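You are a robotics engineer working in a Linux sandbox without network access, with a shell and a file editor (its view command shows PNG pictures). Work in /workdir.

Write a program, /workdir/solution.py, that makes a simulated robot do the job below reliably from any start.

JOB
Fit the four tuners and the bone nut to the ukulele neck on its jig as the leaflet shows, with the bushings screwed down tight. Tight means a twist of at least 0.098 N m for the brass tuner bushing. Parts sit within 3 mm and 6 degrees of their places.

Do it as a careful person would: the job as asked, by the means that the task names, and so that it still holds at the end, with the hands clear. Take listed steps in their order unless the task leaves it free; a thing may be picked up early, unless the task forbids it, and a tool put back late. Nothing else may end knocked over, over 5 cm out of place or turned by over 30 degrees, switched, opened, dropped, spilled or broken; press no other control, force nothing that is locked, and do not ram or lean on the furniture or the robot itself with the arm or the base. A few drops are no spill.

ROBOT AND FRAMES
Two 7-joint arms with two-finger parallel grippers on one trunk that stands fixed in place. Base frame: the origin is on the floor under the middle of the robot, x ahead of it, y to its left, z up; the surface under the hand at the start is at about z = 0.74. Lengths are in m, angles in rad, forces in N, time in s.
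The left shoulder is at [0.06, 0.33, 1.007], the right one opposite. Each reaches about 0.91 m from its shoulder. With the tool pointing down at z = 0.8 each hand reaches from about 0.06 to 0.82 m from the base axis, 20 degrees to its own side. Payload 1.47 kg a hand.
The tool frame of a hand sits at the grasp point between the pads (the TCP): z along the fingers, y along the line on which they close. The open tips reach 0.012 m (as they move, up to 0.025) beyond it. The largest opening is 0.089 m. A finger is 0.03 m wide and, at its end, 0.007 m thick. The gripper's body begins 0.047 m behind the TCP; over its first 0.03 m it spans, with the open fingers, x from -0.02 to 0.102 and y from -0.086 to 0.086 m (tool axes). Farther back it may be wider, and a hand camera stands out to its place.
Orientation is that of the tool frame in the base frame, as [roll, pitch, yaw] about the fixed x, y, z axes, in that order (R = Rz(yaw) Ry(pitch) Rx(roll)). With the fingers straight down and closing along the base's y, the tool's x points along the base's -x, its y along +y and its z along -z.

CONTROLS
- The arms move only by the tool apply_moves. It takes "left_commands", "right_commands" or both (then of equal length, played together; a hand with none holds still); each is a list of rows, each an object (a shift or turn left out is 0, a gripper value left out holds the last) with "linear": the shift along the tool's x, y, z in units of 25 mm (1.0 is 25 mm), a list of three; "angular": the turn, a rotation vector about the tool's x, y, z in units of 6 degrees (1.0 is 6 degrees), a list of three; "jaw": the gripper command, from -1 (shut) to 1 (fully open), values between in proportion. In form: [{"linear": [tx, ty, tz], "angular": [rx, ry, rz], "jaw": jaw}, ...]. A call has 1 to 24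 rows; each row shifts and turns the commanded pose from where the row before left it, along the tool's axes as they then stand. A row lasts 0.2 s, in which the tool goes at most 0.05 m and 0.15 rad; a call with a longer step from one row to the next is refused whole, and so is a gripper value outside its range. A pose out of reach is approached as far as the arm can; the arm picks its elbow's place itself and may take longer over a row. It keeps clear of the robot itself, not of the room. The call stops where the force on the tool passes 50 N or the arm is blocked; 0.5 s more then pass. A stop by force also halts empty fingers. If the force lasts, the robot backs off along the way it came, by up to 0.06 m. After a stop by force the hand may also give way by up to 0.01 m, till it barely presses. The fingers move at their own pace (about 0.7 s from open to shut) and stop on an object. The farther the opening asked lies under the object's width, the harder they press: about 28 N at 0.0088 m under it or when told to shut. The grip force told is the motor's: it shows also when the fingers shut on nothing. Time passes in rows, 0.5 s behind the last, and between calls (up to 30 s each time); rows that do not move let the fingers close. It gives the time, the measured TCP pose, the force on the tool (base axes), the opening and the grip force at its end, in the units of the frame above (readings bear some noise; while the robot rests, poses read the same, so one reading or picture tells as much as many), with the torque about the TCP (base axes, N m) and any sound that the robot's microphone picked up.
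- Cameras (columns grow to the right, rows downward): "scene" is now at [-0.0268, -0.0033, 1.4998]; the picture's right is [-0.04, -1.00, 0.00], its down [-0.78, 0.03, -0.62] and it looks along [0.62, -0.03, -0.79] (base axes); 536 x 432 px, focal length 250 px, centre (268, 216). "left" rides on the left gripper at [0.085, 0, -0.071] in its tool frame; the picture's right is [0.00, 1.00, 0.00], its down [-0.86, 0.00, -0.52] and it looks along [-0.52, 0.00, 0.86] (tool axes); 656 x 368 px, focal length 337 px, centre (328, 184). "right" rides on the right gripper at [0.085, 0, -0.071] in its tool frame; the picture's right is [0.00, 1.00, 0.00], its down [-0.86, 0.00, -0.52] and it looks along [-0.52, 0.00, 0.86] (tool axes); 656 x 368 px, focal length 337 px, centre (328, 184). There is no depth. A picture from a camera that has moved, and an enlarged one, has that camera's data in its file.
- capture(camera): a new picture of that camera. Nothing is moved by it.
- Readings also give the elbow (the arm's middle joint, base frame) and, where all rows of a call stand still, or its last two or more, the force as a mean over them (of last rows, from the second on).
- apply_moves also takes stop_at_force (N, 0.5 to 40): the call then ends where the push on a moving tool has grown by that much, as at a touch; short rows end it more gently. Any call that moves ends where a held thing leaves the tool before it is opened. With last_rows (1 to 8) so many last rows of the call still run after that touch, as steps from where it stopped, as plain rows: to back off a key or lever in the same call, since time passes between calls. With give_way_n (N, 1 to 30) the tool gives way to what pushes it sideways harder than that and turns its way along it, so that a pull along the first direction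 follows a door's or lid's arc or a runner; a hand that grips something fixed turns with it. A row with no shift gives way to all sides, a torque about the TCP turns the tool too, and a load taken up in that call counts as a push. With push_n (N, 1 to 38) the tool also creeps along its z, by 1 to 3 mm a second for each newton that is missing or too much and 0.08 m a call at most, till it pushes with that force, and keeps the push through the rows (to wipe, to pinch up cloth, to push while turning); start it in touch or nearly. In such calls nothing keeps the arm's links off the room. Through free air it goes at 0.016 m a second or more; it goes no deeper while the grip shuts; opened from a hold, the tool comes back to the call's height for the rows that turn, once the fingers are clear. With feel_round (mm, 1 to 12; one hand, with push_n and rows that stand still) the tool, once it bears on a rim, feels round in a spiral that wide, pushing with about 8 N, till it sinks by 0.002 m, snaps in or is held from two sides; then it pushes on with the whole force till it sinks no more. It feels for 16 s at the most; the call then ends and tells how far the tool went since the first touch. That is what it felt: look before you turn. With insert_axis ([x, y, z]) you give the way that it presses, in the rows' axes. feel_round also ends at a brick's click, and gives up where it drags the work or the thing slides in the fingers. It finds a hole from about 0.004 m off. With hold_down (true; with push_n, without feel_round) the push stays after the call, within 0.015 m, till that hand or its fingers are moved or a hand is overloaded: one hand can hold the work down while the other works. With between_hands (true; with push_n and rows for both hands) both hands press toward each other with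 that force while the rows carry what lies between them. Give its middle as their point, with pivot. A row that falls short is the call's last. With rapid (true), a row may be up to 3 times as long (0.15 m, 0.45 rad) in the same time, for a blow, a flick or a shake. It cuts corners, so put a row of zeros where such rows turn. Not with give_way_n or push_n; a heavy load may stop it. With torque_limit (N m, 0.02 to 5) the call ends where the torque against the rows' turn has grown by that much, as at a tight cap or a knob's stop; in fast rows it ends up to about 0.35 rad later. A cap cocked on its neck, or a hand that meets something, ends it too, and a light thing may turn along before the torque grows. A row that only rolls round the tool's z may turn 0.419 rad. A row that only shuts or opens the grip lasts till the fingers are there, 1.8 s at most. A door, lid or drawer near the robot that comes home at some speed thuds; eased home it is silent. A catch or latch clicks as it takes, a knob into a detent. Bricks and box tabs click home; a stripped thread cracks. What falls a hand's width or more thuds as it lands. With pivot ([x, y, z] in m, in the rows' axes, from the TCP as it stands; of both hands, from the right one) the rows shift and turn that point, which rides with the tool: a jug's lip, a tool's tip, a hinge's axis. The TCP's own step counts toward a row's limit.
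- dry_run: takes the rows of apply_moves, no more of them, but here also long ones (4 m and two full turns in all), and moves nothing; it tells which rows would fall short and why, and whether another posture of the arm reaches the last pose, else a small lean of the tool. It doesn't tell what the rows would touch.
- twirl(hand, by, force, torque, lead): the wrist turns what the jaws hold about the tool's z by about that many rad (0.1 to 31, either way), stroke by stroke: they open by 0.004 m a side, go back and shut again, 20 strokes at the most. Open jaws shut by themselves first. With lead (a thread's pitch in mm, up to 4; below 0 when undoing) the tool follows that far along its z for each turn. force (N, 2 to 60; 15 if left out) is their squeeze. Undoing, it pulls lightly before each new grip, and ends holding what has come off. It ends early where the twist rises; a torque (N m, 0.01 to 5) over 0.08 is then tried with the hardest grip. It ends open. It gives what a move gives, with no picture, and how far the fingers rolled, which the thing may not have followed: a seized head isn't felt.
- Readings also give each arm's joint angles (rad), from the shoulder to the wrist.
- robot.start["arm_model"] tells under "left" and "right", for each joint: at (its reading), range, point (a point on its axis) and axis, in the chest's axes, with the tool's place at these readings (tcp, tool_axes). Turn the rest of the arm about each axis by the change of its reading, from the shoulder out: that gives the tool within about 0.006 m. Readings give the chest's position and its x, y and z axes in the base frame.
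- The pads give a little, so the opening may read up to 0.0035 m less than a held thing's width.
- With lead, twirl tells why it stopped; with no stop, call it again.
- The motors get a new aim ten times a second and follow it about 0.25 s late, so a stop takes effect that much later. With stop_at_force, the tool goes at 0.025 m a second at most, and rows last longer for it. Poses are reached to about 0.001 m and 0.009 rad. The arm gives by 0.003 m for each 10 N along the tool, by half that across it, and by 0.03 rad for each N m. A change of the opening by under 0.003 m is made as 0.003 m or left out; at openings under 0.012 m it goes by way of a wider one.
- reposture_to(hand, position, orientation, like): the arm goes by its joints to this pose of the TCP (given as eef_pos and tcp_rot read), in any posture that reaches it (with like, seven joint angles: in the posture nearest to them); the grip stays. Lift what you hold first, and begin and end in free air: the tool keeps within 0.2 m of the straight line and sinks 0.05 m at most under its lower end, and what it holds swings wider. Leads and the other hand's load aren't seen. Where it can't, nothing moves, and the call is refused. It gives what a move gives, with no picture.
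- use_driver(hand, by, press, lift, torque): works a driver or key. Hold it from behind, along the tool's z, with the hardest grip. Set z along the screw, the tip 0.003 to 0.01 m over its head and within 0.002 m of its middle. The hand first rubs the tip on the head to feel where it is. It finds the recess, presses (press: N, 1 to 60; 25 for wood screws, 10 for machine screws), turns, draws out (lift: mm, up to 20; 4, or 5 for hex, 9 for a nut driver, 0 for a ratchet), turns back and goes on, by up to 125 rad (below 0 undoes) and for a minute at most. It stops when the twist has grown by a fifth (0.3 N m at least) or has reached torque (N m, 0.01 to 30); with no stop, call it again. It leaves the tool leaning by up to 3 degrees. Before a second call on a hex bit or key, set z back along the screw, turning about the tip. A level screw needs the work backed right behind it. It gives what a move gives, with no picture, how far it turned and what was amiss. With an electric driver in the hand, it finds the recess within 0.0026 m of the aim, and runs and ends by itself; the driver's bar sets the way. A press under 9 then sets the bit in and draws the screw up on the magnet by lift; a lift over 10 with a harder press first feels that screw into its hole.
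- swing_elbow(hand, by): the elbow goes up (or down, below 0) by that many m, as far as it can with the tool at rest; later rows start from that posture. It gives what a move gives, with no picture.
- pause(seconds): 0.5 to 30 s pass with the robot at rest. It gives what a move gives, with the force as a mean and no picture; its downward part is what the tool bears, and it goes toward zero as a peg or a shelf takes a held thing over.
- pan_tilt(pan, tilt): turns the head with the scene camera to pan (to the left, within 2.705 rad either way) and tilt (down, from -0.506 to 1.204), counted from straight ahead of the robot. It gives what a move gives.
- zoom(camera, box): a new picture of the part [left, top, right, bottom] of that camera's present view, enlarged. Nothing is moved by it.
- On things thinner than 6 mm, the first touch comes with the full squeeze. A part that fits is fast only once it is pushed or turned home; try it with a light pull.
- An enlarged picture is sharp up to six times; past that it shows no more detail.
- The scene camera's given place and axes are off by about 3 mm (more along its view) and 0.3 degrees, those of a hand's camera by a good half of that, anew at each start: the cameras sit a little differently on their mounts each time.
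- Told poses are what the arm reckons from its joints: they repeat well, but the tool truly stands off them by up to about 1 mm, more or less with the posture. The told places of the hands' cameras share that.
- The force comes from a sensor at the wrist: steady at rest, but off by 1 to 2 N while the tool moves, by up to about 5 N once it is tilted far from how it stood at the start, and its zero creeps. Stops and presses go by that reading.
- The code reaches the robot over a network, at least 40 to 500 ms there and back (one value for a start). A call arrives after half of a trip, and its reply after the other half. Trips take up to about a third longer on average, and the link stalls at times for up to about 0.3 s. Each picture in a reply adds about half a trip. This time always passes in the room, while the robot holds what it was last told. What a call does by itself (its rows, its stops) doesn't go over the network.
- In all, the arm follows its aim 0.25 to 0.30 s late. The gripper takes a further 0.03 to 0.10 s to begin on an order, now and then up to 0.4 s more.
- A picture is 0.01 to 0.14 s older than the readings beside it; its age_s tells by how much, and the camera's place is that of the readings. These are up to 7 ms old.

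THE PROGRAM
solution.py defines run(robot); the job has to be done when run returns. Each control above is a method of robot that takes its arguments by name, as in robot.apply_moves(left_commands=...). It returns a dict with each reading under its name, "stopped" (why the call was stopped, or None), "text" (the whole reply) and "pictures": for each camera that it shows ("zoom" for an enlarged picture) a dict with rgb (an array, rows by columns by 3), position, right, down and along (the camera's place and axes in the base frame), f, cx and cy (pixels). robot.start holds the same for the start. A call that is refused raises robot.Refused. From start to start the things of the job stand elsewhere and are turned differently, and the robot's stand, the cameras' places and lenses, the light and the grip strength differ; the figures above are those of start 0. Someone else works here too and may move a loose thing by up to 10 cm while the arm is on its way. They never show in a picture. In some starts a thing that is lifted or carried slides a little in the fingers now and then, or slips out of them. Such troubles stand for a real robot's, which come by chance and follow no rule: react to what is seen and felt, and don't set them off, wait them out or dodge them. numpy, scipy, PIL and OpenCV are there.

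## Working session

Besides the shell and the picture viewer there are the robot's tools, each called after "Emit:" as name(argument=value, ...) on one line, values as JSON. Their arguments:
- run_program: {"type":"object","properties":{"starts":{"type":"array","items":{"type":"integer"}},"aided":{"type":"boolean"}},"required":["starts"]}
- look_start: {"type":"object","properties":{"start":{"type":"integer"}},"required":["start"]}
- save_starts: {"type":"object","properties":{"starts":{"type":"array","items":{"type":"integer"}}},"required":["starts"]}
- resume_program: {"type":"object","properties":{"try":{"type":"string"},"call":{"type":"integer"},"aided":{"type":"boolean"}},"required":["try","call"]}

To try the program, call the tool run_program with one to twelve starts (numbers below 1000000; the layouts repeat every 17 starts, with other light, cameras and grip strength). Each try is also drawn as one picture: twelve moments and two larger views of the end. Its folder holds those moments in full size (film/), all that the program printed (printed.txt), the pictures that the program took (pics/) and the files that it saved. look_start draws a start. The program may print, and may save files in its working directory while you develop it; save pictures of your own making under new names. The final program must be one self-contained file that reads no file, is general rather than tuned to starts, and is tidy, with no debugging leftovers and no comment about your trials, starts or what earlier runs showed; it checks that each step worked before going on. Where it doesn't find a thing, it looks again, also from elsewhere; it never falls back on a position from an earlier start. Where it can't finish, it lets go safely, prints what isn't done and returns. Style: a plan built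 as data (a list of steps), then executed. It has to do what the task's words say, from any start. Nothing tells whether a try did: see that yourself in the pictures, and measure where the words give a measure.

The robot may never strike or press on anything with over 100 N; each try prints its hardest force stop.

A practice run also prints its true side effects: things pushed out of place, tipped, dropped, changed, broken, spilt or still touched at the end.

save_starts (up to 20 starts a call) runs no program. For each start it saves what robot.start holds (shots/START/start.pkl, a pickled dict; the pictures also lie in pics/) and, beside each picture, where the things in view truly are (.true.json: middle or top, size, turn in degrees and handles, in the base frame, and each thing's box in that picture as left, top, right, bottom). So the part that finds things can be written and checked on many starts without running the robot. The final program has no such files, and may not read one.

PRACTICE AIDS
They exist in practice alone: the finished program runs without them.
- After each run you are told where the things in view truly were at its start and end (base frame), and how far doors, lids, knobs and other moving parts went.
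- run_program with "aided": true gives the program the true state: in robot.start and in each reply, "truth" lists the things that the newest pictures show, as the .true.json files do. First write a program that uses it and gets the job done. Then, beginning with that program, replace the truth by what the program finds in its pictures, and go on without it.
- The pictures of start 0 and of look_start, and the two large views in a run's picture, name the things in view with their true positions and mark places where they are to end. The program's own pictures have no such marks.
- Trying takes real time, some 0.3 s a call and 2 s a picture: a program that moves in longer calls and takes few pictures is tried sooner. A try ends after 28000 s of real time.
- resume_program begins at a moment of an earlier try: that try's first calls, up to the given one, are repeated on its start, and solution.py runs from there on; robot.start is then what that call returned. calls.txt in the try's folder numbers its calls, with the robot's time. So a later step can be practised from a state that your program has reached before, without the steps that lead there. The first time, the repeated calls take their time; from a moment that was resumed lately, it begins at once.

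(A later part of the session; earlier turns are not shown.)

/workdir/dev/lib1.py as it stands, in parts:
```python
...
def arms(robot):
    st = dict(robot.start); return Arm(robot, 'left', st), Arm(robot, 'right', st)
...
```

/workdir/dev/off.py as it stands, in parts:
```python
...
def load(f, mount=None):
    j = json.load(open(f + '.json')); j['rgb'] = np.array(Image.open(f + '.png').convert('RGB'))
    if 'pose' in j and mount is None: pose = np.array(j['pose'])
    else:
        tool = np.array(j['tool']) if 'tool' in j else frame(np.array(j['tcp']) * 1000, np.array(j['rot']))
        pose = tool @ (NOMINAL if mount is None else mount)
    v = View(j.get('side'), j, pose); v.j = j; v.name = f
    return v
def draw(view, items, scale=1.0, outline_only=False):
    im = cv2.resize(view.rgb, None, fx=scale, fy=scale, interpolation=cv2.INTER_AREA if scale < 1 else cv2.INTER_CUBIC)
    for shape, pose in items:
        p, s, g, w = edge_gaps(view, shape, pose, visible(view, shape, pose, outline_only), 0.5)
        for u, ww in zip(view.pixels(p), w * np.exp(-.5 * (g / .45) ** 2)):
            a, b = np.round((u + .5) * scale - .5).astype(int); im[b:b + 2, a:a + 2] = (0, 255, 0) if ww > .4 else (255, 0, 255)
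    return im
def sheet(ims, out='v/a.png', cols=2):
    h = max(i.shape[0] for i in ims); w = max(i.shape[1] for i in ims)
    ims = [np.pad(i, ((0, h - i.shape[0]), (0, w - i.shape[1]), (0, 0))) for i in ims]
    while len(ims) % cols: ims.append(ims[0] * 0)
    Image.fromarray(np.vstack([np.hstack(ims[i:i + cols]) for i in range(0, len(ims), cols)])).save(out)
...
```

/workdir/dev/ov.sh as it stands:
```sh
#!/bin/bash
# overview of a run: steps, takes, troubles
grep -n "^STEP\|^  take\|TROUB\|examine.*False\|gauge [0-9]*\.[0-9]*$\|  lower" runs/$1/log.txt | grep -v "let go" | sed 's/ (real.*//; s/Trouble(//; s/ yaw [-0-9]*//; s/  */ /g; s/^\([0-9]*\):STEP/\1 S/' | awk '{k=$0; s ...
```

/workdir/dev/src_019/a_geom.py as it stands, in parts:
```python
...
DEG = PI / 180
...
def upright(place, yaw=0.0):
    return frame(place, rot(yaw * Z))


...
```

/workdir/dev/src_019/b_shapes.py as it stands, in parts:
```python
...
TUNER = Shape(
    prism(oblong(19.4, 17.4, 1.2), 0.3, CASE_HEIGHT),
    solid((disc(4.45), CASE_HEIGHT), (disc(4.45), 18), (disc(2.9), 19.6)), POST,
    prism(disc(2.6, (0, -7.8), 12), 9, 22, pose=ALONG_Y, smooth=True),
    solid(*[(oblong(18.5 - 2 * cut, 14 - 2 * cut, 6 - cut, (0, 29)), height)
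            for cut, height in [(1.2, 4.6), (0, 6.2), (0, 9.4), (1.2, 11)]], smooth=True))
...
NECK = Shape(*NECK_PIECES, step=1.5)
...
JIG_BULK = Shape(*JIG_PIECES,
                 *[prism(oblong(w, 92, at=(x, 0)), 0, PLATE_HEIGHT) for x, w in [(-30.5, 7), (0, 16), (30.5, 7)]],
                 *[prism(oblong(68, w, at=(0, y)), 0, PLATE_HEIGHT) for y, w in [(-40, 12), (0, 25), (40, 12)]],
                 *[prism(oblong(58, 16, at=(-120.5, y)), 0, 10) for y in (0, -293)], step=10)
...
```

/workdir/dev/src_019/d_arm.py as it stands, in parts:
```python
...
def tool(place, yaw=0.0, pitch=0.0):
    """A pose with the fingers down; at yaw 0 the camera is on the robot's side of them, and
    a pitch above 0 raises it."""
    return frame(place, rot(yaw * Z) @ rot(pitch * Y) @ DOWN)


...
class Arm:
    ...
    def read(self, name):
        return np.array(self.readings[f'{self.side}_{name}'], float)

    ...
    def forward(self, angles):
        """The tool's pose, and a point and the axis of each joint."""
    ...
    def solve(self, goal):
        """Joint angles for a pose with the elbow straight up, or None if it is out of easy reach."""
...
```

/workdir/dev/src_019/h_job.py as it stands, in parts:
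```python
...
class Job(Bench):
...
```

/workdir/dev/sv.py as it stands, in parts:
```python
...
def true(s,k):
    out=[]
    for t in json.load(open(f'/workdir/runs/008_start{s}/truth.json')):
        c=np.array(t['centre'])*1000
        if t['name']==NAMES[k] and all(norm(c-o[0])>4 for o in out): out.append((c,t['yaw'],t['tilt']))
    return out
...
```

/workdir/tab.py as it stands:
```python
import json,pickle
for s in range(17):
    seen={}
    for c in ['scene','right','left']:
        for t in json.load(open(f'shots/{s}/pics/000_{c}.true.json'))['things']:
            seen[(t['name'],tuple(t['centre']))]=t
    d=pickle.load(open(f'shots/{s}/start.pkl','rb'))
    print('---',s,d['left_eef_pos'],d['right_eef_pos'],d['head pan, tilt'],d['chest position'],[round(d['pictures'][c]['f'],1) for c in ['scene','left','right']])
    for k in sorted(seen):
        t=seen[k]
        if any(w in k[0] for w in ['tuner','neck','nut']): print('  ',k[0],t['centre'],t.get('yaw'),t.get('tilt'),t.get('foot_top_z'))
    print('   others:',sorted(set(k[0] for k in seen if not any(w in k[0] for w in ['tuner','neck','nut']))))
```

```bash
cd /workdir && dev/ov.sh 019_start84 | head -70; dev/ov.sh 019_start69 | sed -n '30,70p'
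```

```text
1 S set up the hand cameras
22 S find the jig and the parts
166 S clear the neck's place on the jig
167: take tuner [555. 60.4 757.7] tilt 0 by right cost 2.0 w 5.8 o 14 lean 0 off -0 bite 10.7 then [ 0. 43.68]
196: take bushing [674.4 115.1 758. ] tilt 0 by left cost 7.0 w 12 o 20 lean 0 off 0 bite 2.5 then [ 0. 30.99]
228: take bushing [638.7 50.3 758. ] tilt 0 by left cost 7.0 w 12 o 20 lean 0 off 0 bite 2.5 then [ 0. 30.99]
259: take bushing [653.8 -97.6 758. ] tilt 0 by right cost 7.0 w 12 o 20 lean 0 off 0 bite 2.5 then [ 0. 30.99]
291 S stand tuner 1 in its pocket
292: take tuner [557.8 12.4 757.7] tilt 0 by left cost 8.1 w 20 o 28 lean 0 off 0 bite 1.8 then None
320: lower 1.8 [-0.0,-0.3,1.8,-0.9,-0.2,0.3]
326 S stand tuner 2 in its pocket
327: take tuner [619. -58.6 757.7] tilt 0 by left cost 8.1 w 20 o 28 lean 0 off 0 bite 1.7 then None
353: lower 2.3 [0.0,0.0,2.3,-1.0,-0.2,0.3]
361: lower -0.4 [0.1,0.4,-0.4,-1.0,-0.2,0.3]
367 S stand tuner 3 in its pocket
368: take tuner [371. 63.6 739.7] tilt 0 by left cost 8.1 w 20 o 28 lean 0 off -0 bite 1.8 then None
396: lower -0.4 [-0.2,0.2,-0.4,0.2,0.2,0.1]
402 S stand tuner 4 in its pocket
403: take tuner [408.6 -22.7 739.7] tilt 0 by left cost 8.1 w 20 o 28 lean 0 off -0 bite 1.7 then None
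428: lower -0.4 [-0.2,-0.1,-0.4,-0.6,0.3,0.1]
434 S lay the neck over the posts
445: take neck [494.9 147. 767.6] tilt 0 by left cost 1.4 w 38.4 o 46 lean 0 off 0 bite 12.2 then None
472: lower 3.9 [0.8,-0.4,3.9,0.2,-0.1,-0.2]
487 S put bushing 1 on its post
488: take bushing [399.4 123. 740. ] tilt 0 by left cost 8.0 w 12 o 20 lean 0 off 0 bite 2.5 then None
514: lower 0.1 [0.1,0.1,0.1,-1.1,-0.7,-0.6]
517 S screw bushing 1 tight
524: gauge 12.07
562: gauge 8.38
563 S put bushing 2 on its post
564: take bushing [339. 124. 740.] tilt 0 by left cost 8.0 w 12 o 20 lean 0 off 0 bite 2.5 then None
590: lower -0.2 [-0.4,-0.0,-0.2,-0.0,0.1,-0.3]
593 S screw bushing 2 tight
600: gauge 12.58
641: gauge 8.09
642 S put bushing 3 on its post
643: take bushing [340.1 -56. 740. ] tilt 0 by right cost 8.0 w 12 o 20 lean 0 off 0 bite 2.5 then None
671: lower 0.1 [-0.1,0.3,0.1,0.8,1.2,0.1]
674 S screw bushing 3 tight
681: gauge 12.34
720: gauge 8.68
721 S put bushing 4 on its post
722: take bushing [705.4 -60.9 751.9] tilt 176 by right cost 96.3 w 15 o 23 lean 3 off 5 bite 4.7 then [ 0. 27.39]
750: take bushing [384.5 63.7 752. ] tilt 173 by right cost 68.4 w 15 o 23 lean 0 off -10 bite 5.5 then [ 1.22 23.42]
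782: take bushing [381.5 54.9 748.8] tilt 106 by left cost 40.4 w 15 o 23 lean 3 off -11 bite 4.8 then [ 0.96 26.96]
815: take bushing [383.5 60.6 748.6] tilt 104 by left cost 41.0 w 15 o 23 lean 5 off -11 bite 4.7 then [ 0.96 26.96]
844: take bushing [383.1 63. 748.4] tilt 104 by left cost 39.4 w 15 o 23 lean 1 off -11 bite 4.8 then [ 0.96 26.97]
873: take bushing [382.9 61.5 748.4] tilt 104 by left cost 39.3 w 15 o 23 lean 1 off -11 bite 4.7 then [ 0.96 26.96]
903: TROUBLE 'the bushing could not be taken upright')
905 S put bushing 4 on its post
906: take bushing [384. 60.5 748.7] tilt 104 by left cost 40.5 w 15 o 23 lean 4 off -11 bite 4.7 then [ 0.96 26.96]
935: take bushing [382.5 61.4 748.4] tilt 104 by left cost 39.3 w 15 o 23 lean 1 off -11 bite 4.8 then [ 0.96 26.96]
965: take bushing [382.9 59.1 748.6] tilt 104 by left cost 28.4 w 15 o 23 lean 10 off -10 bite 4.0 then [ 1.22 23.42]
995: take bushing [382.4 56.9 740. ] tilt 0 by left cost 8.0 w 12 o 20 lean 0 off -0 bite 2.5 then None
1022: lower -0.4 [-0.0,-0.0,-0.4,-0.7,0.3,-0.1]
1025 S screw bushing 4 tight
1032: gauge 11.93
1068: gauge 8.27
1069 S stand the nut in its slot
1070: take nut [ 701.2 -216.7 740. ] tilt 0 by right cost 9.8 w 6 o 14 lean 0 off -0 bite 1.7 then None
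1097: lower 0.9 [-0.1,0.1,0.9,-0.4,-1.9,-0.1]
1112 S look the work over
1129 S draw the hands back
538 S screw bushing 1 tight
545: gauge 8.35
610: gauge 8.32
611 S screw bushing 1 tight
618: gauge 8.09
688: gauge 8.63
689 S put bushing 2 on its post
690: take bushing [702.6 -34.3 740. ] tilt 0 by right cost 8.9 w 15 o 23 lean 0 off 6 bite 3.2 then [ 0. 26.4]
722: take bushing [385.7 163.7 740. ] tilt 0 by left cost 8.0 w 12 o 20 lean 0 off 0 bite 2.5 then None
745: lower 0.2 [0.3,0.4,0.2,0.9,-1.0,0.0]
748 S screw bushing 2 tight
755: gauge 12.39
787: gauge 8.34
788 S put bushing 3 on its post
789: take bushing [340.4 122.5 740. ] tilt 0 by left cost 8.0 w 12 o 20 lean 0 off 0 bite 2.5 then None
813: lower -0.1 [-0.1,-0.5,-0.1,-1.1,1.2,-0.1]
816 S screw bushing 3 tight
823: gauge 12.38
897: gauge 8.40
898 S put bushing 4 on its post
899: take bushing [ 655.9 -114.9 751.6] tilt 178 by right cost 70.9 w 15 o 23 lean 2 off -10 bite 4.7 then [ 1.22 24.09]
919: TROUBLE 'the right arm was stopped: stopped in row 18 (right hand): the arm was blocked (forearm on something outside); the comman
921 S have the hands empty
923: TROUBLE 'the right arm was stopped: stopped in row 8 (right hand): the arm was blocked (forearm on something outside); the command
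935: TROUBLE 'the right arm was stopped: stopped in row 8 (right hand): the arm was blocked; the commanded pose is now the measured one
939: TROUBLE 'the right arm was stopped: stopped in row 8 (right hand): the arm was blocked (forearm on something outside); the command
947: TROUBLE 'the right arm was stopped: stopped in row 7 (right hand): the arm was blocked (forearm on something outside); the command
952 S draw the hands back
```

```bash
cd /workdir && sed -n '782,845p;965,995p' runs/019_start84/log.txt | grep -v "pause\|pic p\|fit examine" | cut -c1-175; grep -h "take bushing.*tilt \(4\|5\|6\|9\|10\|17\)[0-9] " runs/01[6-9]*/log.txt | cut -c1-140
```

```text
  take bushing [381.5  54.9 748.8] yaw 177 tilt 106 by left cost 40.4 w 15 o 23 lean 3 off -11 bite 4.8 then [ 0.96 26.96]
      #607 r apply  at [ 325.9 -429.8 1019. ] yaw -90 lean 1 e [-4.1  0.2 -1. ] w 88.8 F [-1.   1.1 -0.2] 
      #608 r repos  at [ 330.  -429.5 1020.2] yaw -90 lean 0 e [0.  0.5 0.2] w 88.8 F [-0.8  1.3 -0.3] 
      #609 l apply  at [383.5  82.8 838.7] yaw -100 lean 4 e [-1.2 -1.9  0.9] w 62.8 F [-0.5  0.1  0. ] 
      #610 l apply  at [385.9  69.1 829.3] yaw -93 lean 3 e [-1.1 -1.2  1.6] w 62.8 F [-0.5 -0.1  0.1] 
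    fit take p095 0.66 n279 d[0.1,0.3,1.2,0.0,0.8,-0.2] -> [381.4  56.2 748.8] yaw 178 tilt 106
      #613 l apply  at [384.9  70.9 819.3] yaw -92 lean 3 e [-1.3 -0.8  1.6] w 22.7 F [-0.5  0.   0.3] 
      #614 l apply  at [383.1  70.4 785.3] yaw -92 lean 4 e [-1.  -1.4  1.5] w 22.7 F [-0.5  0.   0.3] 
      #616 l apply  at [384.3  71.1 783.5] yaw -92 lean 3 e [-0.7 -1.7  1.5] w 22.7 F [-0.5  0.1  0.2] 
      #618 l apply  at [384.2  72.1 783.6] yaw -92 lean 3 e [-0.7 -1.4  1.3] w 22.7 F [-0.7  0.1  0.1] 
   !#619 l apply {'stop_at_force': 6} at [383.1  72.6 767.6] yaw -92 lean 3 e [-0.8 -0.9  1.3] w 22.7 F [-0.6  0.   0.3] 
      #621 l apply  at [383.   72.5 767.7] yaw -92 lean 3 e [-0.9 -1.   1.4] w 14.0 F [-0.4  0.2  0.2] 
      #622 l apply  at [383.1  72.6 793.3] yaw -92 lean 3 e [-0.8 -0.9  2. ] w 14.0 F [-0.3  0.1  0. ] 
      #623 l apply  at [378.2  51.2 778.3] yaw -120 lean 55 e [-1.  -1.9  1.3] w 14.0 F [ 0.  -0.3  0.1] 
   !#624 l apply {'stop_at_force': 3} at [378.3  51.7 767.3] yaw -120 lean 55 e [-0.9 -1.4  6.3] w 14.0 F [0.1 0.  0.3] stopped in row 8 (left hand): the force on the tool cha
      #625 l apply  at [378.3  51.7 767.3] yaw -120 lean 55 e [-0.9 -1.4  0. ] w 28.3 F [ 0.1 -0.3  0.1] 
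      #626 l apply  at [359.1  19.6 793.2] yaw -120 lean 55 e [-1.6 -1.6  0.1] w 28.3 F [ 0.  -0.2  0.1] 
      #627 l apply  at [359.3  20.5 833.1] yaw -120 lean 55 e [-1.4 -0.7 -0.2] w 28.3 F [-0.2 -0.2  0. ] 
      #628 l apply  at [342.   68.4 836. ] yaw -116 lean 14 e [-1.4 -0.4 -0.2] w 88.4 F [-0.1 -0.1 -0.1] 
      #631 l apply  at [414.5  33.2 836.1] yaw -116 lean 14 e [-1.2 -1.2 -0.1] w 88.4 F [-0.6 -0.4 -0.1] 
    detect bushing 1.7s [0.56, 0.36, 0.06, 0.05, 0.04, 0.04]
    fit at_rest p096,p097 0.59 n580 d[-0.2,0.1,0.2,0.1,0.6,-0.1] -> [383.5  60.6 748.6] yaw 149 tilt 104
  examine bushing [384.  61. 747.] -> True [386.3  65.5 747.2] yaw 149 tilt 104
  take bushing [383.5  60.6 748.6] yaw 149 tilt 104 by left cost 41.0 w 15 o 23 lean 5 off -11 bite 4.7 then [ 0.96 26.96]
      #634 l apply  at [383.8  76.  827.4] yaw -119 lean 5 e [-1.4 -1.5 -0.1] w 63.6 F [-0.7 -0.4  0.3] 
    fit take p098 0.64 n280 d[0.2,0.0,0.2,-0.1,-0.7,0.2] -> [383.4  60.9 748.6] yaw 148 tilt 104
      #637 l apply  at [385.2  76.3 817.7] yaw -119 lean 5 e [-0.9 -1.1  0.2] w 23.7 F [-0.2  0.   0.2] 
      #638 l apply  at [387.5  74.5 783.8] yaw -119 lean 5 e [-1.  -1.5  0.1] w 23.7 F [-0.4 -0.2  0.2] 
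      #640 l apply  at [388.5  75.7 784. ] yaw -119 lean 5 e [-1.  -1.7  0.5] w 23.7 F [-0.5 -0.1  0.3] 
   !#642 l apply {'stop_at_force': 6} at [389.9  75.3 767.9] yaw -119 lean 5 e [-0.8 -1.4  0.3] w 23.7 F [-0.3 -0.2  0.6] 
      #644 l apply  at [389.5  75.5 767.6] yaw -119 lean 5 e [-1.2 -1.2  0. ] w 14.0 F [-0.5 -0.2  0.3] 
      #645 l apply  at [390.1  75.6 792.2] yaw -119 lean 5 e [-0.6 -1.1 -0.4] w 14.0 F [-0.5 -0.1 -0.1] 
      #646 l apply  at [378.1  51.6 776.3] yaw -120 lean 55 e [-1.1 -1.5 -0.7] w 14.0 F [ 0.1 -0.1  0. ] 
   !#647 l apply {'stop_at_force': 3} at [377.6  51.5 767.1] yaw -120 lean 55 e [-1.6 -1.6  6.1] w 14.0 F [ 0.2 -0.2  0.6] stopped in row 8 (left hand): the force on the tool 
      #648 l apply  at [377.6  51.5 767.1] yaw -120 lean 55 e [-1.6 -1.6  0. ] w 28.3 F [ 0.1 -0.3  0.1] 
      #649 l apply  at [359.2  20.2 793. ] yaw -120 lean 55 e [-1.5 -1.   0.1] w 28.3 F [-0.1 -0.5  0. ] 
      #650 l apply  at [359.5  19.8 833.4] yaw -120 lean 55 e [-1.2 -1.4  0.1] w 28.3 F [ 0.  -0.6  0. ] 
      #651 l apply  at [341.8  67.5 836.3] yaw -116 lean 14 e [-1.  -1.4 -0.2] w 88.8 F [-0.4 -0.2  0. ] 
      #654 l apply  at [414.   33.2 836.1] yaw -115 lean 14 e [-1.  -1.3 -0.4] w 88.8 F [-0.3  0.   0.2] 
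    detect bushing 1.6s [0.63, 0.51, 0.32, 0.05, 0.05, 0.04]
    fit at_rest p099,p100 0.73 n576 d[0.0,0.0,0.1,0.0,-0.1,0.0] -> [383.1  63.  748.4] yaw 146 tilt 104
  examine bushing [383.  61. 747.] -> True [386.2  67.5 747. ] yaw 146 tilt 104
  take bushing [383.1  63.  748.4] yaw 146 tilt 104 by left cost 39.4 w 15 o 23 lean 1 off -11 bite 4.8 then [ 0.96 26.97]
      #657 l apply  at [389.8  75.4 827.5] yaw -124 lean 2 e [-0.7 -1.4 -0.1] w 62.8 F [-0.2 -0.4  0. ] 
  take bushing [382.9  59.1 748.6] yaw 150 tilt 104 by left cost 28.4 w 15 o 23 lean 10 off -10 bite 4.0 then [ 1.22 23.42]
      #751 l apply  at [395.9  82.3 826.8] yaw -120 lean 10 e [-1.3 -1.7 -0.4] w 62.8 F [-0.5  0.1  0.2] 
    fit take p113 0.66 n273 d[0.1,0.1,0.3,-0.0,-0.4,0.1] -> [383.   59.5 748.6] yaw 149 tilt 104
      #754 l apply  at [395.2  80.8 817.6] yaw -121 lean 10 e [-1.4 -1.9  0.2] w 22.7 F [-0.4  0.3  0. ] 
      #755 l apply  at [391.7  74.5 781.7] yaw -121 lean 10 e [-1.7 -2.8  0.1] w 22.7 F [-0.4  0.1  0. ] 
      #757 l apply  at [393.8  78.4 782. ] yaw -121 lean 10 e [-1.4 -1.6  0.7] w 22.7 F [-0.5  0.1  0. ] 
      #759 l apply  at [394.   77.  780.9] yaw -121 lean 10 e [-0.9 -2.2  0.1] w 22.7 F [-0.5  0.1  0.2] 
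   !#760 l apply {'stop_at_force': 6} at [393.1  75.3 767.4] yaw -121 lean 10 e [-0.6 -1.9  0.1] w 22.7 F [-0.6  0.   0.4] 
      #762 l apply  at [393.   75.3 767.4] yaw -121 lean 10 e [-0.7 -1.9  0.1] w 14.0 F [-0.6  0.1  0.3] 
      #763 l apply  at [392.5  75.3 792.6] yaw -121 lean 10 e [-1.2 -1.9  0.3] w 14.0 F [-0.4  0.2  0. ] 
      #764 l apply  at [374.4  44.1 773.7] yaw -120 lean 70 e [-1.1 -2.6  0.3] w 14.0 F [ 0.2 -0.4 -0.3] 
   !#765 l apply {'stop_at_force': 3} at [374.7  44.7 763.1] yaw -120 lean 70 e [-0.8 -2.   5.7] w 14.0 F [ 0.2 -0.1  0.4] stopped in row 8 (left hand): the force on the tool 
      #766 l apply  at [374.8  43.8 763.6] yaw -120 lean 70 e [-0.7 -2.9  0.5] w 28.3 F [0.  0.2 1.2] 
      #767 l apply  at [353.6   7.6 778.7] yaw -120 lean 70 e [-0.7 -2.5  0.2] w 28.3 F [ 0.4 -0.1  0. ] 
      #768 l apply  at [352.8   7.8 833.2] yaw -120 lean 70 e [-1.5 -2.3  0.4] w 28.3 F [ 0.2 -0.2  0.1] 
      #769 l apply  at [340.7  65.8 836.1] yaw -116 lean 14 e [-1.9 -2.6  0.1] w 88.8 F [-0.3  0.   0.2] 
      #772 l apply  at [413.5  30.9 835.6] yaw -115 lean 14 e [-1.2 -2.9 -0.4] w 88.8 F [-0.3  0.2  0.1] 
    detect bushing 1.1s [0.85, 0.04, 0.04, 0.04, 0.04, 0.04]
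    fit at_rest p114,p115 0.88 n514 d[-0.1,-0.0,0.0,0.0,-0.0,0.0] -> [382.4  56.9 740. ] yaw 36 tilt 0
  examine bushing [383.  60. 746.] -> True [382.4  56.9 745.7] yaw 36 tilt 0
  take bushing [382.4  56.9 740. ] yaw 36 tilt 0 by left cost 8.0 w 12 o 20 lean 0 off -0 bite 2.5 then None
  take bushing [370.  144.1 751.6] yaw -140 tilt 178 by left cost 69.3 w 15 o 23 lean 0 off -10 bite 5.5 then [ 1.22 23.69]
  take bushing [381.7   6.2 748.7] yaw 152 tilt 106 by left cost 39.2 w 15 o 23 lean 1 off -11 bite 4.8 then [ 0.96 26.96]
  take bushing [381.9   8.  744.3] yaw -145 tilt 59 by left cost 12.1 w 15 o 23 lean 3 off -11 bite 3.3 then [ 0.87 27.76]
  take bushing [ 655.9 -114.9  751.6] yaw 179 tilt 178 by right cost 70.9 w 15 o 23 lean 2 off -10 bite 4.7 then [ 1.22 24.09]
  take bushing [ 788.4 -182.2  748.5] yaw 56 tilt 102 by right cost 57.7 w 15 o 23 lean 10 off -13 bite 6.2 then [ 1.05 27.99]
  take bushing [482.   64.2 748.4] yaw -124 tilt 103 by right cost 28.0 w 15 o 23 lean 10 off -10 bite 4.0 then [ 1.22 23.42]
  take bushing [ 612.7 -207.3  748.4] yaw 37 tilt 103 by right cost 52.5 w 15 o 23 lean 0 off -10 bite 6.2 then [ 1.22 23.42]
  take bushing [490.6  59.4 747.9] yaw -122 tilt 96 by right cost 20.4 w 15 o 23 lean 6 off -10 bite 3.3 then [ 1.22 23.42]
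  take bushing [ 637.7 -198.7  748.1] yaw -2 tilt 100 by right cost 32.0 w 15 o 23 lean 10 off -11 bite 4.0 then [ 1.22 24.19]
  take bushing [443.6 -41.6 747.6] yaw 19 tilt 92 by right cost 15.3 w 15 o 23 lean 3 off -11 bite 4.0 then [ 1.22 23.5 ]
  take bushing [754.9 120.6 751.7] yaw -151 tilt 177 by left cost 95.8 w 15 o 23 lean 5 off 8 bite 5.5 then [-0.09 27.26]
  take bushing [434.9 112.7 751.5] yaw 5 tilt 179 by left cost 69.5 w 15 o 23 lean 0 off -10 bite 5.5 then [ 1.22 24.01]
  take bushing [435.1 104.3 748. ] yaw -179 tilt 98 by left cost 18.5 w 15 o 23 lean 6 off -11 bite 3.2 then [ 1.22 23.79]
  take bushing [705.4 -60.9 751.9] yaw -178 tilt 176 by right cost 96.3 w 15 o 23 lean 3 off 5 bite 4.7 then [ 0.   27.39]
  take bushing [384.5  63.7 752. ] yaw 179 tilt 173 by right cost 68.4 w 15 o 23 lean 0 off -10 bite 5.5 then [ 1.22 23.42]
  take bushing [381.5  54.9 748.8] yaw 177 tilt 106 by left cost 40.4 w 15 o 23 lean 3 off -11 bite 4.8 then [ 0.96 26.96]
  take bushing [383.5  60.6 748.6] yaw 149 tilt 104 by left cost 41.0 w 15 o 23 lean 5 off -11 bite 4.7 then [ 0.96 26.96]
  take bushing [383.1  63.  748.4] yaw 146 tilt 104 by left cost 39.4 w 15 o 23 lean 1 off -11 bite 4.8 then [ 0.96 26.97]
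  take bushing [382.9  61.5 748.4] yaw 147 tilt 104 by left cost 39.3 w 15 o 23 lean 1 off -11 bite 4.7 then [ 0.96 26.96]
  take bushing [384.   60.5 748.7] yaw 145 tilt 104 by left cost 40.5 w 15 o 23 lean 4 off -11 bite 4.7 then [ 0.96 26.96]
  take bushing [382.5  61.4 748.4] yaw 147 tilt 104 by left cost 39.3 w 15 o 23 lean 1 off -11 bite 4.8 then [ 0.96 26.96]
  take bushing [382.9  59.1 748.6] yaw 150 tilt 104 by left cost 28.4 w 15 o 23 lean 10 off -10 bite 4.0 then [ 1.22 23.42]
```

```bash
cd /workdir && export OMP_NUM_THREADS=1 OPENBLAS_NUM_THREADS=1; cat > dev/j2.py <<'E'
exec(open('/workdir/dev/off.py').read())
class R: pass
r=R(); r.start=pickle.load(open('shots/0/start.pkl','rb')); j=Job(r)
print(j.arms[1].limits.T)
for arm,spot in [(j.arms[1],(384,146)),(j.arms[0],(380,55)),(j.arms[1],(484,60)),(j.arms[0],(480,60)),(j.arms[1],(384,0))]:
    print(arm.side,spot)
    for yaw in range(-180,180,30):
        p=tool((*spot,764),yaw*DEG,70*DEG); a=arm.solve(p)
        if a is not None: print('   ',yaw,a.round(2),arm.forward(a)[1][:,2].round(), [None if (b:=arm.solve(tool((*spot,830),yaw*DEG,q*DEG))) is None else b[4:].round(1).tolist() for q in (0,25,50)])
E
python3 dev/j2.py; cat dev/tab.py | head -20; python3 - <<'E'
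import json,glob
for s in range(17):
    f=glob.glob(f'/workdir/shots/{s}/pics/*scene.true.json') or glob.glob(f'/workdir/shots/{s}/*scene*.true.json')
    d=json.load(open(f[0]))
    d=d if isinstance(d,list) else d.get('things',d)
    print(s,[(t['name'][:12],t.get('middle') or t.get('top'),t.get('turn_deg',t.get('turn'))) for t in d if 'neck' in t['name']])
E
```

```text
[[-3.05433 -2.02458 -3.05433 -0.05236 -3.05433 -1.65806 -3.05433]
 [ 3.05433  2.05949  3.05433  3.15905  3.05433  3.10669  3.05433]]
right (384, 146)
    -180 [ 1.32  0.75  0.    1.95 -1.64  1.15  2.66] [1007. 1007. 1222. 1187.  912.  912.  815.] [[0.0, 0.9, 1.0], [-0.7, 0.6, 1.6], [-1.3, 0.8, 2.2]]
    -150 [ 1.17  0.6   0.    2.22 -2.4   0.98  2.91] [1007. 1007. 1249. 1219.  918.  918.  815.] [[0.0, 0.9, 0.4], [-0.6, 0.3, 1.0], [-2.0, 0.4, 2.4]]
    -90 [ 0.73  0.63  0.    2.17  2.16  1.01 -2.84] [1007. 1007. 1244. 1213.  917.  917.  815.] [[0.0, 0.9, -0.6], [0.7, 0.4, -1.2], [1.8, 0.5, -2.3]]
    -60 [ 0.61  0.81  0.    1.83  1.47  1.23 -2.6 ] [1007. 1007. 1210. 1172.  910.  910.  815.] [[0.0, 0.9, -1.1], [0.6, 0.7, -1.7], [1.2, 0.9, -2.2]]
    -30 [ 0.6   1.11  0.    1.24  1.01  1.62 -2.45] [1007. 1007. 1137. 1089.  903.  903.  815.] [[0.0, 0.9, -1.6], [0.5, 1.1, -2.1], [0.8, 1.4, -2.3]]
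    150 [ 1.36  1.01  0.    1.44 -1.12  1.49  2.49] [1007. 1007. 1164. 1119.  905.  905.  815.] [[0.0, 0.9, 1.5], [-0.5, 1.0, 2.0], [-0.9, 1.3, 2.3]]
left (380, 55)
    -150 [ 1.23  0.59  0.    2.25 -1.3   1.29  2.84] [1007. 1007. 1250. 1221.  917.  917.  815.] [[0.0, 0.7, 1.2], [-0.7, 0.7, 2.0], [-1.1, 1.0, 2.5]]
    -120 [ 1.16  0.79  0.    1.84 -0.85  1.54  2.74] [1007. 1007. 1213. 1176.  914.  914.  815.] [[0.0, 0.7, 1.8], [-0.5, 0.9, 2.3], [-0.7, 1.3, 2.6]]
    -90 [ 1.03  1.02  0.    1.39 -0.53  1.86  2.77] [1007. 1007. 1161. 1117.  915.  915.  815.] [[0.0, 0.7, 2.3], [-0.3, 1.1, 2.6], [-0.4, 1.6, 2.7]]
    -60 [ 0.84  1.23  0.    0.96 -0.23  2.15  2.94] [1007. 1007. 1104. 1055.  918.  918.  815.] [[0.0, 0.7, 2.8], [-0.1, 1.2, 2.9], [-0.2, 1.8, 3.0]]
    0 [ 0.44  1.08  0.    1.26  0.45  1.95 -2.8 ] [1007. 1007. 1144. 1098.  916.  916.  815.] [[0.0, 0.7, -2.4], [0.3, 1.2, -2.7], [0.4, 1.7, -2.8]]
    30 [ 0.29  0.85  0.    1.71  0.75  1.63 -2.74] [1007. 1007. 1199. 1160.  914.  914.  815.] [[0.0, 0.7, -1.9], [0.5, 1.0, -2.4], [0.7, 1.4, -2.6]]
    60 [ 0.2   0.64  0.    2.14  1.15  1.35 -2.8 ] [1007. 1007. 1241. 1210.  916.  916.  815.] [[0.0, 0.7, -1.4], [0.7, 0.8, -2.1], [1.0, 1.1, -2.5]]
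    90 [ 0.22  0.47  0.    2.5   1.73  1.19 -2.97] [1007. 1007. 1267. 1244.  919.  919.  815.] [[0.0, 0.7, -0.9], [0.9, 0.5, -1.7], [1.5, 0.8, -2.5]]
right (484, 60)
    -180 [ 1.03  0.67  0.    2.09 -1.95  1.05  2.77] [1007. 1007. 1237. 1204.  915.  915.  815.] [[0.0, 0.9, 0.7], [-0.7, 0.5, 1.4], [-1.6, 0.6, 2.3]]
    -90 [ 0.43  0.69  0.    2.05  1.83  1.08 -2.73] [1007. 1007. 1232. 1199.  914.  914.  815.] [[0.0, 0.9, -0.8], [0.7, 0.5, -1.5], [1.5, 0.7, -2.3]]
    -60 [ 0.36  0.92  0.    1.61  1.24  1.38 -2.53] [1007. 1007. 1184. 1142.  907.  907.  815.] [[0.0, 0.9, -1.4], [0.6, 0.9, -1.9], [1.0, 1.1, -2.3]]
    -30 [ 0.39  1.36  0.    0.77  0.89  1.88 -2.36] [1007. 1007. 1068. 1016.  899.  899.  815.] [[0.0, 0.9, -1.9], [0.4, 1.2, -2.2], [0.7, 1.6, -2.4]]
    120 [ 1.11  1.25  0.    0.98 -0.93  1.77  2.4 ] [1007. 1007. 1099. 1049.  901.  901.  815.] [[0.0, 0.9, 1.8], [-0.4, 1.1, 2.2], [-0.7, 1.5, 2.3]]
    150 [ 1.12  0.88  0.    1.69 -1.32  1.32  2.55] [1007. 1007. 1194. 1154.  908.  908.  815.] [[0.0, 0.9, 1.3], [-0.6, 0.8, 1.8], [-1.1, 1.1, 2.3]]
left (480, 60)
    -180 [ 0.88  0.5   0.    2.43 -2.19  1.09  2.96] [1007. 1007. 1263. 1238.  919.  919.  815.] [[0.0, 0.8, 0.6], [-0.8, 0.3, 1.3], [-1.9, 0.5, 2.4]]
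    -150 [ 1.    0.66  0.    2.12 -1.49  1.23  2.75] [1007. 1007. 1239. 1207.  915.  915.  815.] [[0.0, 0.8, 1.1], [-0.7, 0.6, 1.8], [-1.3, 0.9, 2.4]]
    -120 [ 0.99  0.89  0.    1.66 -1.    1.52  2.62] [1007. 1007. 1192. 1151.  910.  910.  815.] [[0.0, 0.8, 1.6], [-0.5, 0.9, 2.1], [-0.8, 1.3, 2.4]]
    -90 [ 0.9   1.22  0.    1.   -0.68  1.95  2.58] [1007. 1007. 1106. 1057.  909.  909.  815.] [[0.0, 0.8, 2.1], [-0.4, 1.2, 2.5], [-0.5, 1.6, 2.6]]
    30 [ 0.22  1.15  0.    1.15  0.73  1.86 -2.58] [1007. 1007. 1127. 1079.  909.  909.  815.] [[0.0, 0.8, -2.0], [0.4, 1.1, -2.4], [0.6, 1.6, -2.5]]
    60 [ 0.14  0.84  0.    1.75  1.07  1.46 -2.63] [1007. 1007. 1202. 1163.  911.  911.  815.] [[0.0, 0.8, -1.5], [0.6, 0.9, -2.1], [0.9, 1.2, -2.4]]
    90 [ 0.16  0.62  0.    2.19  1.6   1.19 -2.79] [1007. 1007. 1245. 1214.  915.  915.  815.] [[0.0, 0.8, -1.0], [0.7, 0.6, -1.7], [1.4, 0.8, -2.4]]
right (384, 0)
    -180 [ 1.21  0.51  0.    2.42 -1.85  1.16  2.93] [1007. 1007. 1263. 1237.  918.  918.  815.] [[0.0, 0.7, 0.8], [-0.8, 0.4, 1.6], [-1.6, 0.7, 2.4]]
    -90 [ 0.38  0.5   0.    2.44  1.87  1.15 -2.94] [1007. 1007. 1264. 1238.  918.  918.  815.] [[0.0, 0.7, -0.8], [0.9, 0.4, -1.6], [1.6, 0.7, -2.4]]
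    -60 [ 0.32  0.68  0.    2.08  1.25  1.32 -2.75] [1007. 1007. 1235. 1203.  914.  914.  815.] [[0.0, 0.7, -1.3], [0.7, 0.7, -2.0], [1.1, 1.0, -2.4]]
    -30 [ 0.38  0.91  0.    1.61  0.83  1.63 -2.67] [1007. 1007. 1187. 1146.  912.  912.  815.] [[0.0, 0.7, -1.8], [0.5, 1.0, -2.3], [0.7, 1.4, -2.5]]
    0 [ 0.51  1.2   0.    1.03  0.53  2.02 -2.7 ] [1007. 1007. 1112. 1063.  913.  913.  815.] [[0.0, 0.7, -2.3], [0.3, 1.2, -2.6], [0.4, 1.7, -2.7]]
    90 [ 1.07  1.22  0.    1.01 -0.52  2.04  2.7 ] [1007. 1007. 1109. 1059.  913.  913.  815.] [[0.0, 0.7, 2.4], [-0.3, 1.2, 2.6], [-0.4, 1.7, 2.7]]
    120 [ 1.2   0.92  0.    1.6  -0.82  1.64  2.67] [1007. 1007. 1185. 1143.  912.  912.  815.] [[0.0, 0.7, 1.8], [-0.5, 1.0, 2.3], [-0.7, 1.4, 2.5]]
    150 [ 1.26  0.68  0.    2.06 -1.24  1.33  2.75] [1007. 1007. 1234. 1201.  914.  914.  815.] [[0.0, 0.7, 1.3], [-0.7, 0.7, 2.0], [-1.1, 1.1, 2.4]]
0 [('ukulele neck', None, None)]
1 [('ukulele neck', None, None)]
2 [('ukulele neck', None, None)]
3 [('ukulele neck', None, None), ('ukulele neck', None, None)]
4 [('ukulele neck', None, None)]
5 [('ukulele neck', None, None)]
6 [('ukulele neck', None, None)]
7 [('ukulele neck', None, None)]
8 [('ukulele neck', None, None)]
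9 [('ukulele neck', None, None)]
10 [('ukulele neck', None, None)]
11 [('ukulele neck', None, None)]
12 [('ukulele neck', None, None)]
13 [('ukulele neck', None, None)]
14 [('ukulele neck', None, None)]
15 [('ukulele neck', None, None)]
16 [('ukulele neck', None, None)]cat: dev/tab.py: No such file or directory
```

```bash
cd /workdir && cat dev/show.py dev/off.py | head -60; for r in runs/019_start73 runs/019_start84; do sed -n '/STEP look the work/,$p' $r/log.txt | grep "fit" | cut -c1-150; cat $r/printed.txt | tail -4; done; python3 tab.py | grep -i "neck" | cut -c1-150 | head -20
```

```text
"""show.py run out scale name[:kind:x,y,z,rx,ry,rz] ...  plain pictures of a run"""
exec(open('/workdir/dev/off.py').read())
run,out,sc=sys.argv[1],sys.argv[2],float(sys.argv[3]); ims=[]
for n in sys.argv[4:]:
    v=load(f'runs/{run}/p{int(n):03d}'); im=cv2.resize(v.rgb,None,fx=sc,fy=sc,interpolation=cv2.INTER_AREA)
    cv2.putText(im,n,(4,16),0,.5,(255,0,0),1); ims.append(im)
sheet(ims,out,2 if sc>.6 else 3)
"""offline helpers: exec the src modules, load saved views"""
import glob, json, pickle, sys, time
from PIL import Image
for f in sorted(glob.glob('/workdir/src/*.py')): exec(compile(open(f).read(), f, 'exec'))
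NOMINAL = frame((85, 0, -71), rot(-0.5435 * Y) @ rot(PI / 2 * Z))
def load(f, mount=None):
    j = json.load(open(f + '.json')); j['rgb'] = np.array(Image.open(f + '.png').convert('RGB'))
    if 'pose' in j and mount is None: pose = np.array(j['pose'])
    else:
        tool = np.array(j['tool']) if 'tool' in j else frame(np.array(j['tcp']) * 1000, np.array(j['rot']))
        pose = tool @ (NOMINAL if mount is None else mount)
    v = View(j.get('side'), j, pose); v.j = j; v.name = f
    return v
def draw(view, items, scale=1.0, outline_only=False):
    im = cv2.resize(view.rgb, None, fx=scale, fy=scale, interpolation=cv2.INTER_AREA if scale < 1 else cv2.INTER_CUBIC)
    for shape, pose in items:
        p, s, g, w = edge_gaps(view, shape, pose, visible(view, shape, pose, outline_only), 0.5)
        for u, ww in zip(view.pixels(p), w * np.exp(-.5 * (g / .45) ** 2)):
            a, b = np.round((u + .5) * scale - .5).astype(int); im[b:b + 2, a:a + 2] = (0, 255, 0) if ww > .4 else (255, 0, 255)
    return im
def sheet(ims, out='v/a.png', cols=2):
    h = max(i.shape[0] for i in ims); w = max(i.shape[1] for i in ims)
    ims = [np.pad(i, ((0, h - i.shape[0]), (0, w - i.shape[1]), (0, 0))) for i in ims]
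    while len(ims) % cols: ims.append(ims[0] * 0)
    Image.fromarray(np.vstack([np.hstack(ims[i:i + cols]) for i in range(0, len(ims), cols)])).save(out)
def six(T): return np.r_[T[:3, 3].round(2), (rotvec(T) / DEG).round(2)].tolist()
    fit look_over p108,p109 0.55 n731 d[-0.0,0.6,-1.0,0.1,0.1,-0.0] -> [665.7 148.3 769.4] yaw -1 tilt 0
    fit look_over p108,p109 0.74 n307 d[0.3,0.1,-1.3,0.1,-0.0,0.7] -> [665.4  82.5 781.3] yaw 0 tilt 0
    fit look_over p108,p109 0.52 n227 d[-1.7,-0.3,-1.0,0.1,-0.1,-1.6] -> [682.5 125.1 757. ] yaw -92 tilt 0
    fit look_over p108,p109 0.65 n416 d[-0.3,1.1,-0.5,-0.0,-0.2,1.3] -> [682.5 125.5 778.1] yaw 14 tilt 0
    fit look_over p108,p109 0.43 n227 d[-0.8,-0.7,-1.0,-0.1,0.0,0.0] -> [682.6 170.2 757. ] yaw -91 tilt 0
    fit look_over p108,p109 0.63 n389 d[-0.5,0.9,-0.9,0.0,-0.2,-2.1] -> [682.7 171.3 777.7] yaw 12 tilt 0
    fit look_over p108,p109 0.24 n233 d[0.9,0.2,-0.8,-0.1,0.3,2.5] -> [647.6 124.6 757.2] yaw 92 tilt 0
    fit look_over p108,p109 0.66 n472 d[-0.2,0.6,0.2,-0.0,-0.1,1.7] -> [647.6 125.4 778.8] yaw 14 tilt 0
    fit look_over p108,p109 0.28 n236 d[-0.3,1.0,-1.4,0.1,0.2,-2.4] -> [647.3 169.5 756.6] yaw 87 tilt 0
    fit look_over p108,p109 0.60 n294 d[0.2,1.3,-1.2,0.1,-0.2,-0.2] -> [647.6 171.8 777.4] yaw 45 tilt 0
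    fit look_over p110,p111 0.22 n225 d[1.2,0.2,1.0,0.1,0.1,2.5] -> [647.7 125.  759. ] yaw 92 tilt 0
    fit look_over p112,p113 0.35 n243 d[1.3,0.8,-0.1,0.1,0.1,-0.4] -> [647.  125.  757.9] yaw 89 tilt 0
stand the nut in its slot: the nut lies otherwise than was thought
Done: tuners, neck, bushings and nut are fitted.
    fit look_over p126,p127 0.69 n1008 d[0.3,0.5,0.1,-0.1,-0.2,-0.1] -> [615.2 147.7 770.5] yaw -1 tilt 0
    fit look_over p126,p127 0.82 n304 d[0.6,0.5,-0.6,-0.1,-0.2,0.2] -> [614.4  82.3 782. ] yaw -1 tilt 0
    fit look_over p126,p127 0.60 n238 d[0.5,0.2,-1.3,0.3,0.1,-2.0] -> [632.4 124.2 756.7] yaw -93 tilt 0
    fit look_over p126,p127 0.70 n492 d[0.7,0.7,0.5,0.1,-0.1,2.1] -> [632.6 124.6 779.1] yaw 11 tilt 0
    fit look_over p126,p127 0.62 n228 d[0.1,-0.3,-0.8,0.5,-0.1,-1.9] -> [632.7 170.6 757.2] yaw -93 tilt 0
    fit look_over p126,p127 0.78 n407 d[0.0,0.9,-0.2,0.1,-0.0,1.7] -> [632.3 170.6 778.4] yaw 41 tilt 0
    fit look_over p126,p127 0.51 n206 d[-0.7,-0.1,-0.7,-0.2,-0.2,-2.4] -> [597.3 124.6 757.3] yaw 87 tilt 0
    fit look_over p126,p127 0.69 n461 d[0.8,-0.2,0.8,0.1,-0.1,1.3] -> [597.8 124.8 779.4] yaw 44 tilt 0
    fit look_over p126,p127 0.54 n213 d[-0.5,0.8,-0.6,-0.1,-0.1,-2.3] -> [597.2 170.8 757.4] yaw 87 tilt 0
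    fit look_over p126,p127 0.68 n461 d[0.0,0.3,0.2,-0.0,-0.1,-0.2] -> [597.7 170.7 778.8] yaw 41 tilt 0
put bushing 4 on its post: the bushing could not be taken upright
Done: tuners, neck, bushings and nut are fitted.
   ukulele neck [0.495, 0.012, 0.777] -90.0 0 [0.768, 0.787]
   ukulele neck [0.495, 0.113, 0.777] -90.0 0 [0.768, 0.787]
   ukulele neck [0.495, 0.013, 0.777] -90.0 0 [0.768, 0.787]
   ukulele neck [0.495, -0.037, 0.777] -90.0 0 [0.768, 0.787]
   ukulele neck leaflet [0.865, -0.052, 0.873] -91.0 0 [0.74, 1.005]
   ukulele neck [0.595, 0.013, 0.777] -90.0 0 [0.768, 0.787]
   ukulele neck [0.545, 0.013, 0.777] -90.0 0 [0.768, 0.787]
   ukulele neck [0.545, -0.087, 0.777] -90.0 0 [0.768, 0.787]
   ukulele neck [0.495, -0.087, 0.777] -90.0 0 [0.768, 0.787]
   ukulele neck [0.495, 0.012, 0.777] -90.0 0 [0.768, 0.787]
   ukulele neck [0.495, 0.113, 0.777] -90.0 0 [0.768, 0.787]
   ukulele neck [0.545, -0.037, 0.777] -90.0 0 [0.768, 0.787]
   ukulele neck [0.545, -0.037, 0.777] -90.0 0 [0.768, 0.787]
   ukulele neck [0.545, 0.062, 0.777] -90.0 0 [0.768, 0.787]
   ukulele neck [0.495, 0.013, 0.777] -90.0 0 [0.768, 0.787]
   ukulele neck [0.495, -0.037, 0.777] -90.0 0 [0.768, 0.787]
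   ukulele neck [0.495, -0.037, 0.777] -90.0 0 [0.768, 0.787]
   ukulele neck [0.495, 0.013, 0.777] -90.0 0 [0.768, 0.787]
```

```bash
cd /workdir && export OMP_NUM_THREADS=1 OPENBLAS_NUM_THREADS=1; cat > dev/l1.py <<'E'
exec(open('/workdir/dev/off.py').read())
vs=[load(f'runs/019_start73/p{n}') for n in (108,110,112)]
neck=upright((665.6,148.2,770.4),-.5*DEG); jig=upright((665.2,148,758),0)
ims=[]
for v in vs:
    v.covers=[(NECK,neck),(JIG_BULK,jig)]
    ims.append(draw(v,[(TUNER,upright((647.3,125,758),88*DEG)),(TUNER,upright((647.3,170.5,758),87*DEG)),(TUNER,upright((682.5,125,758),-92*DEG)),(TUNER,upright((682.5,170.5,758),-92*DEG))],1))
print(ims[0].shape)
sheet(ims,'v/a.png',2)
E
python3 dev/l1.py
```

```text
(368, 656, 3)
```

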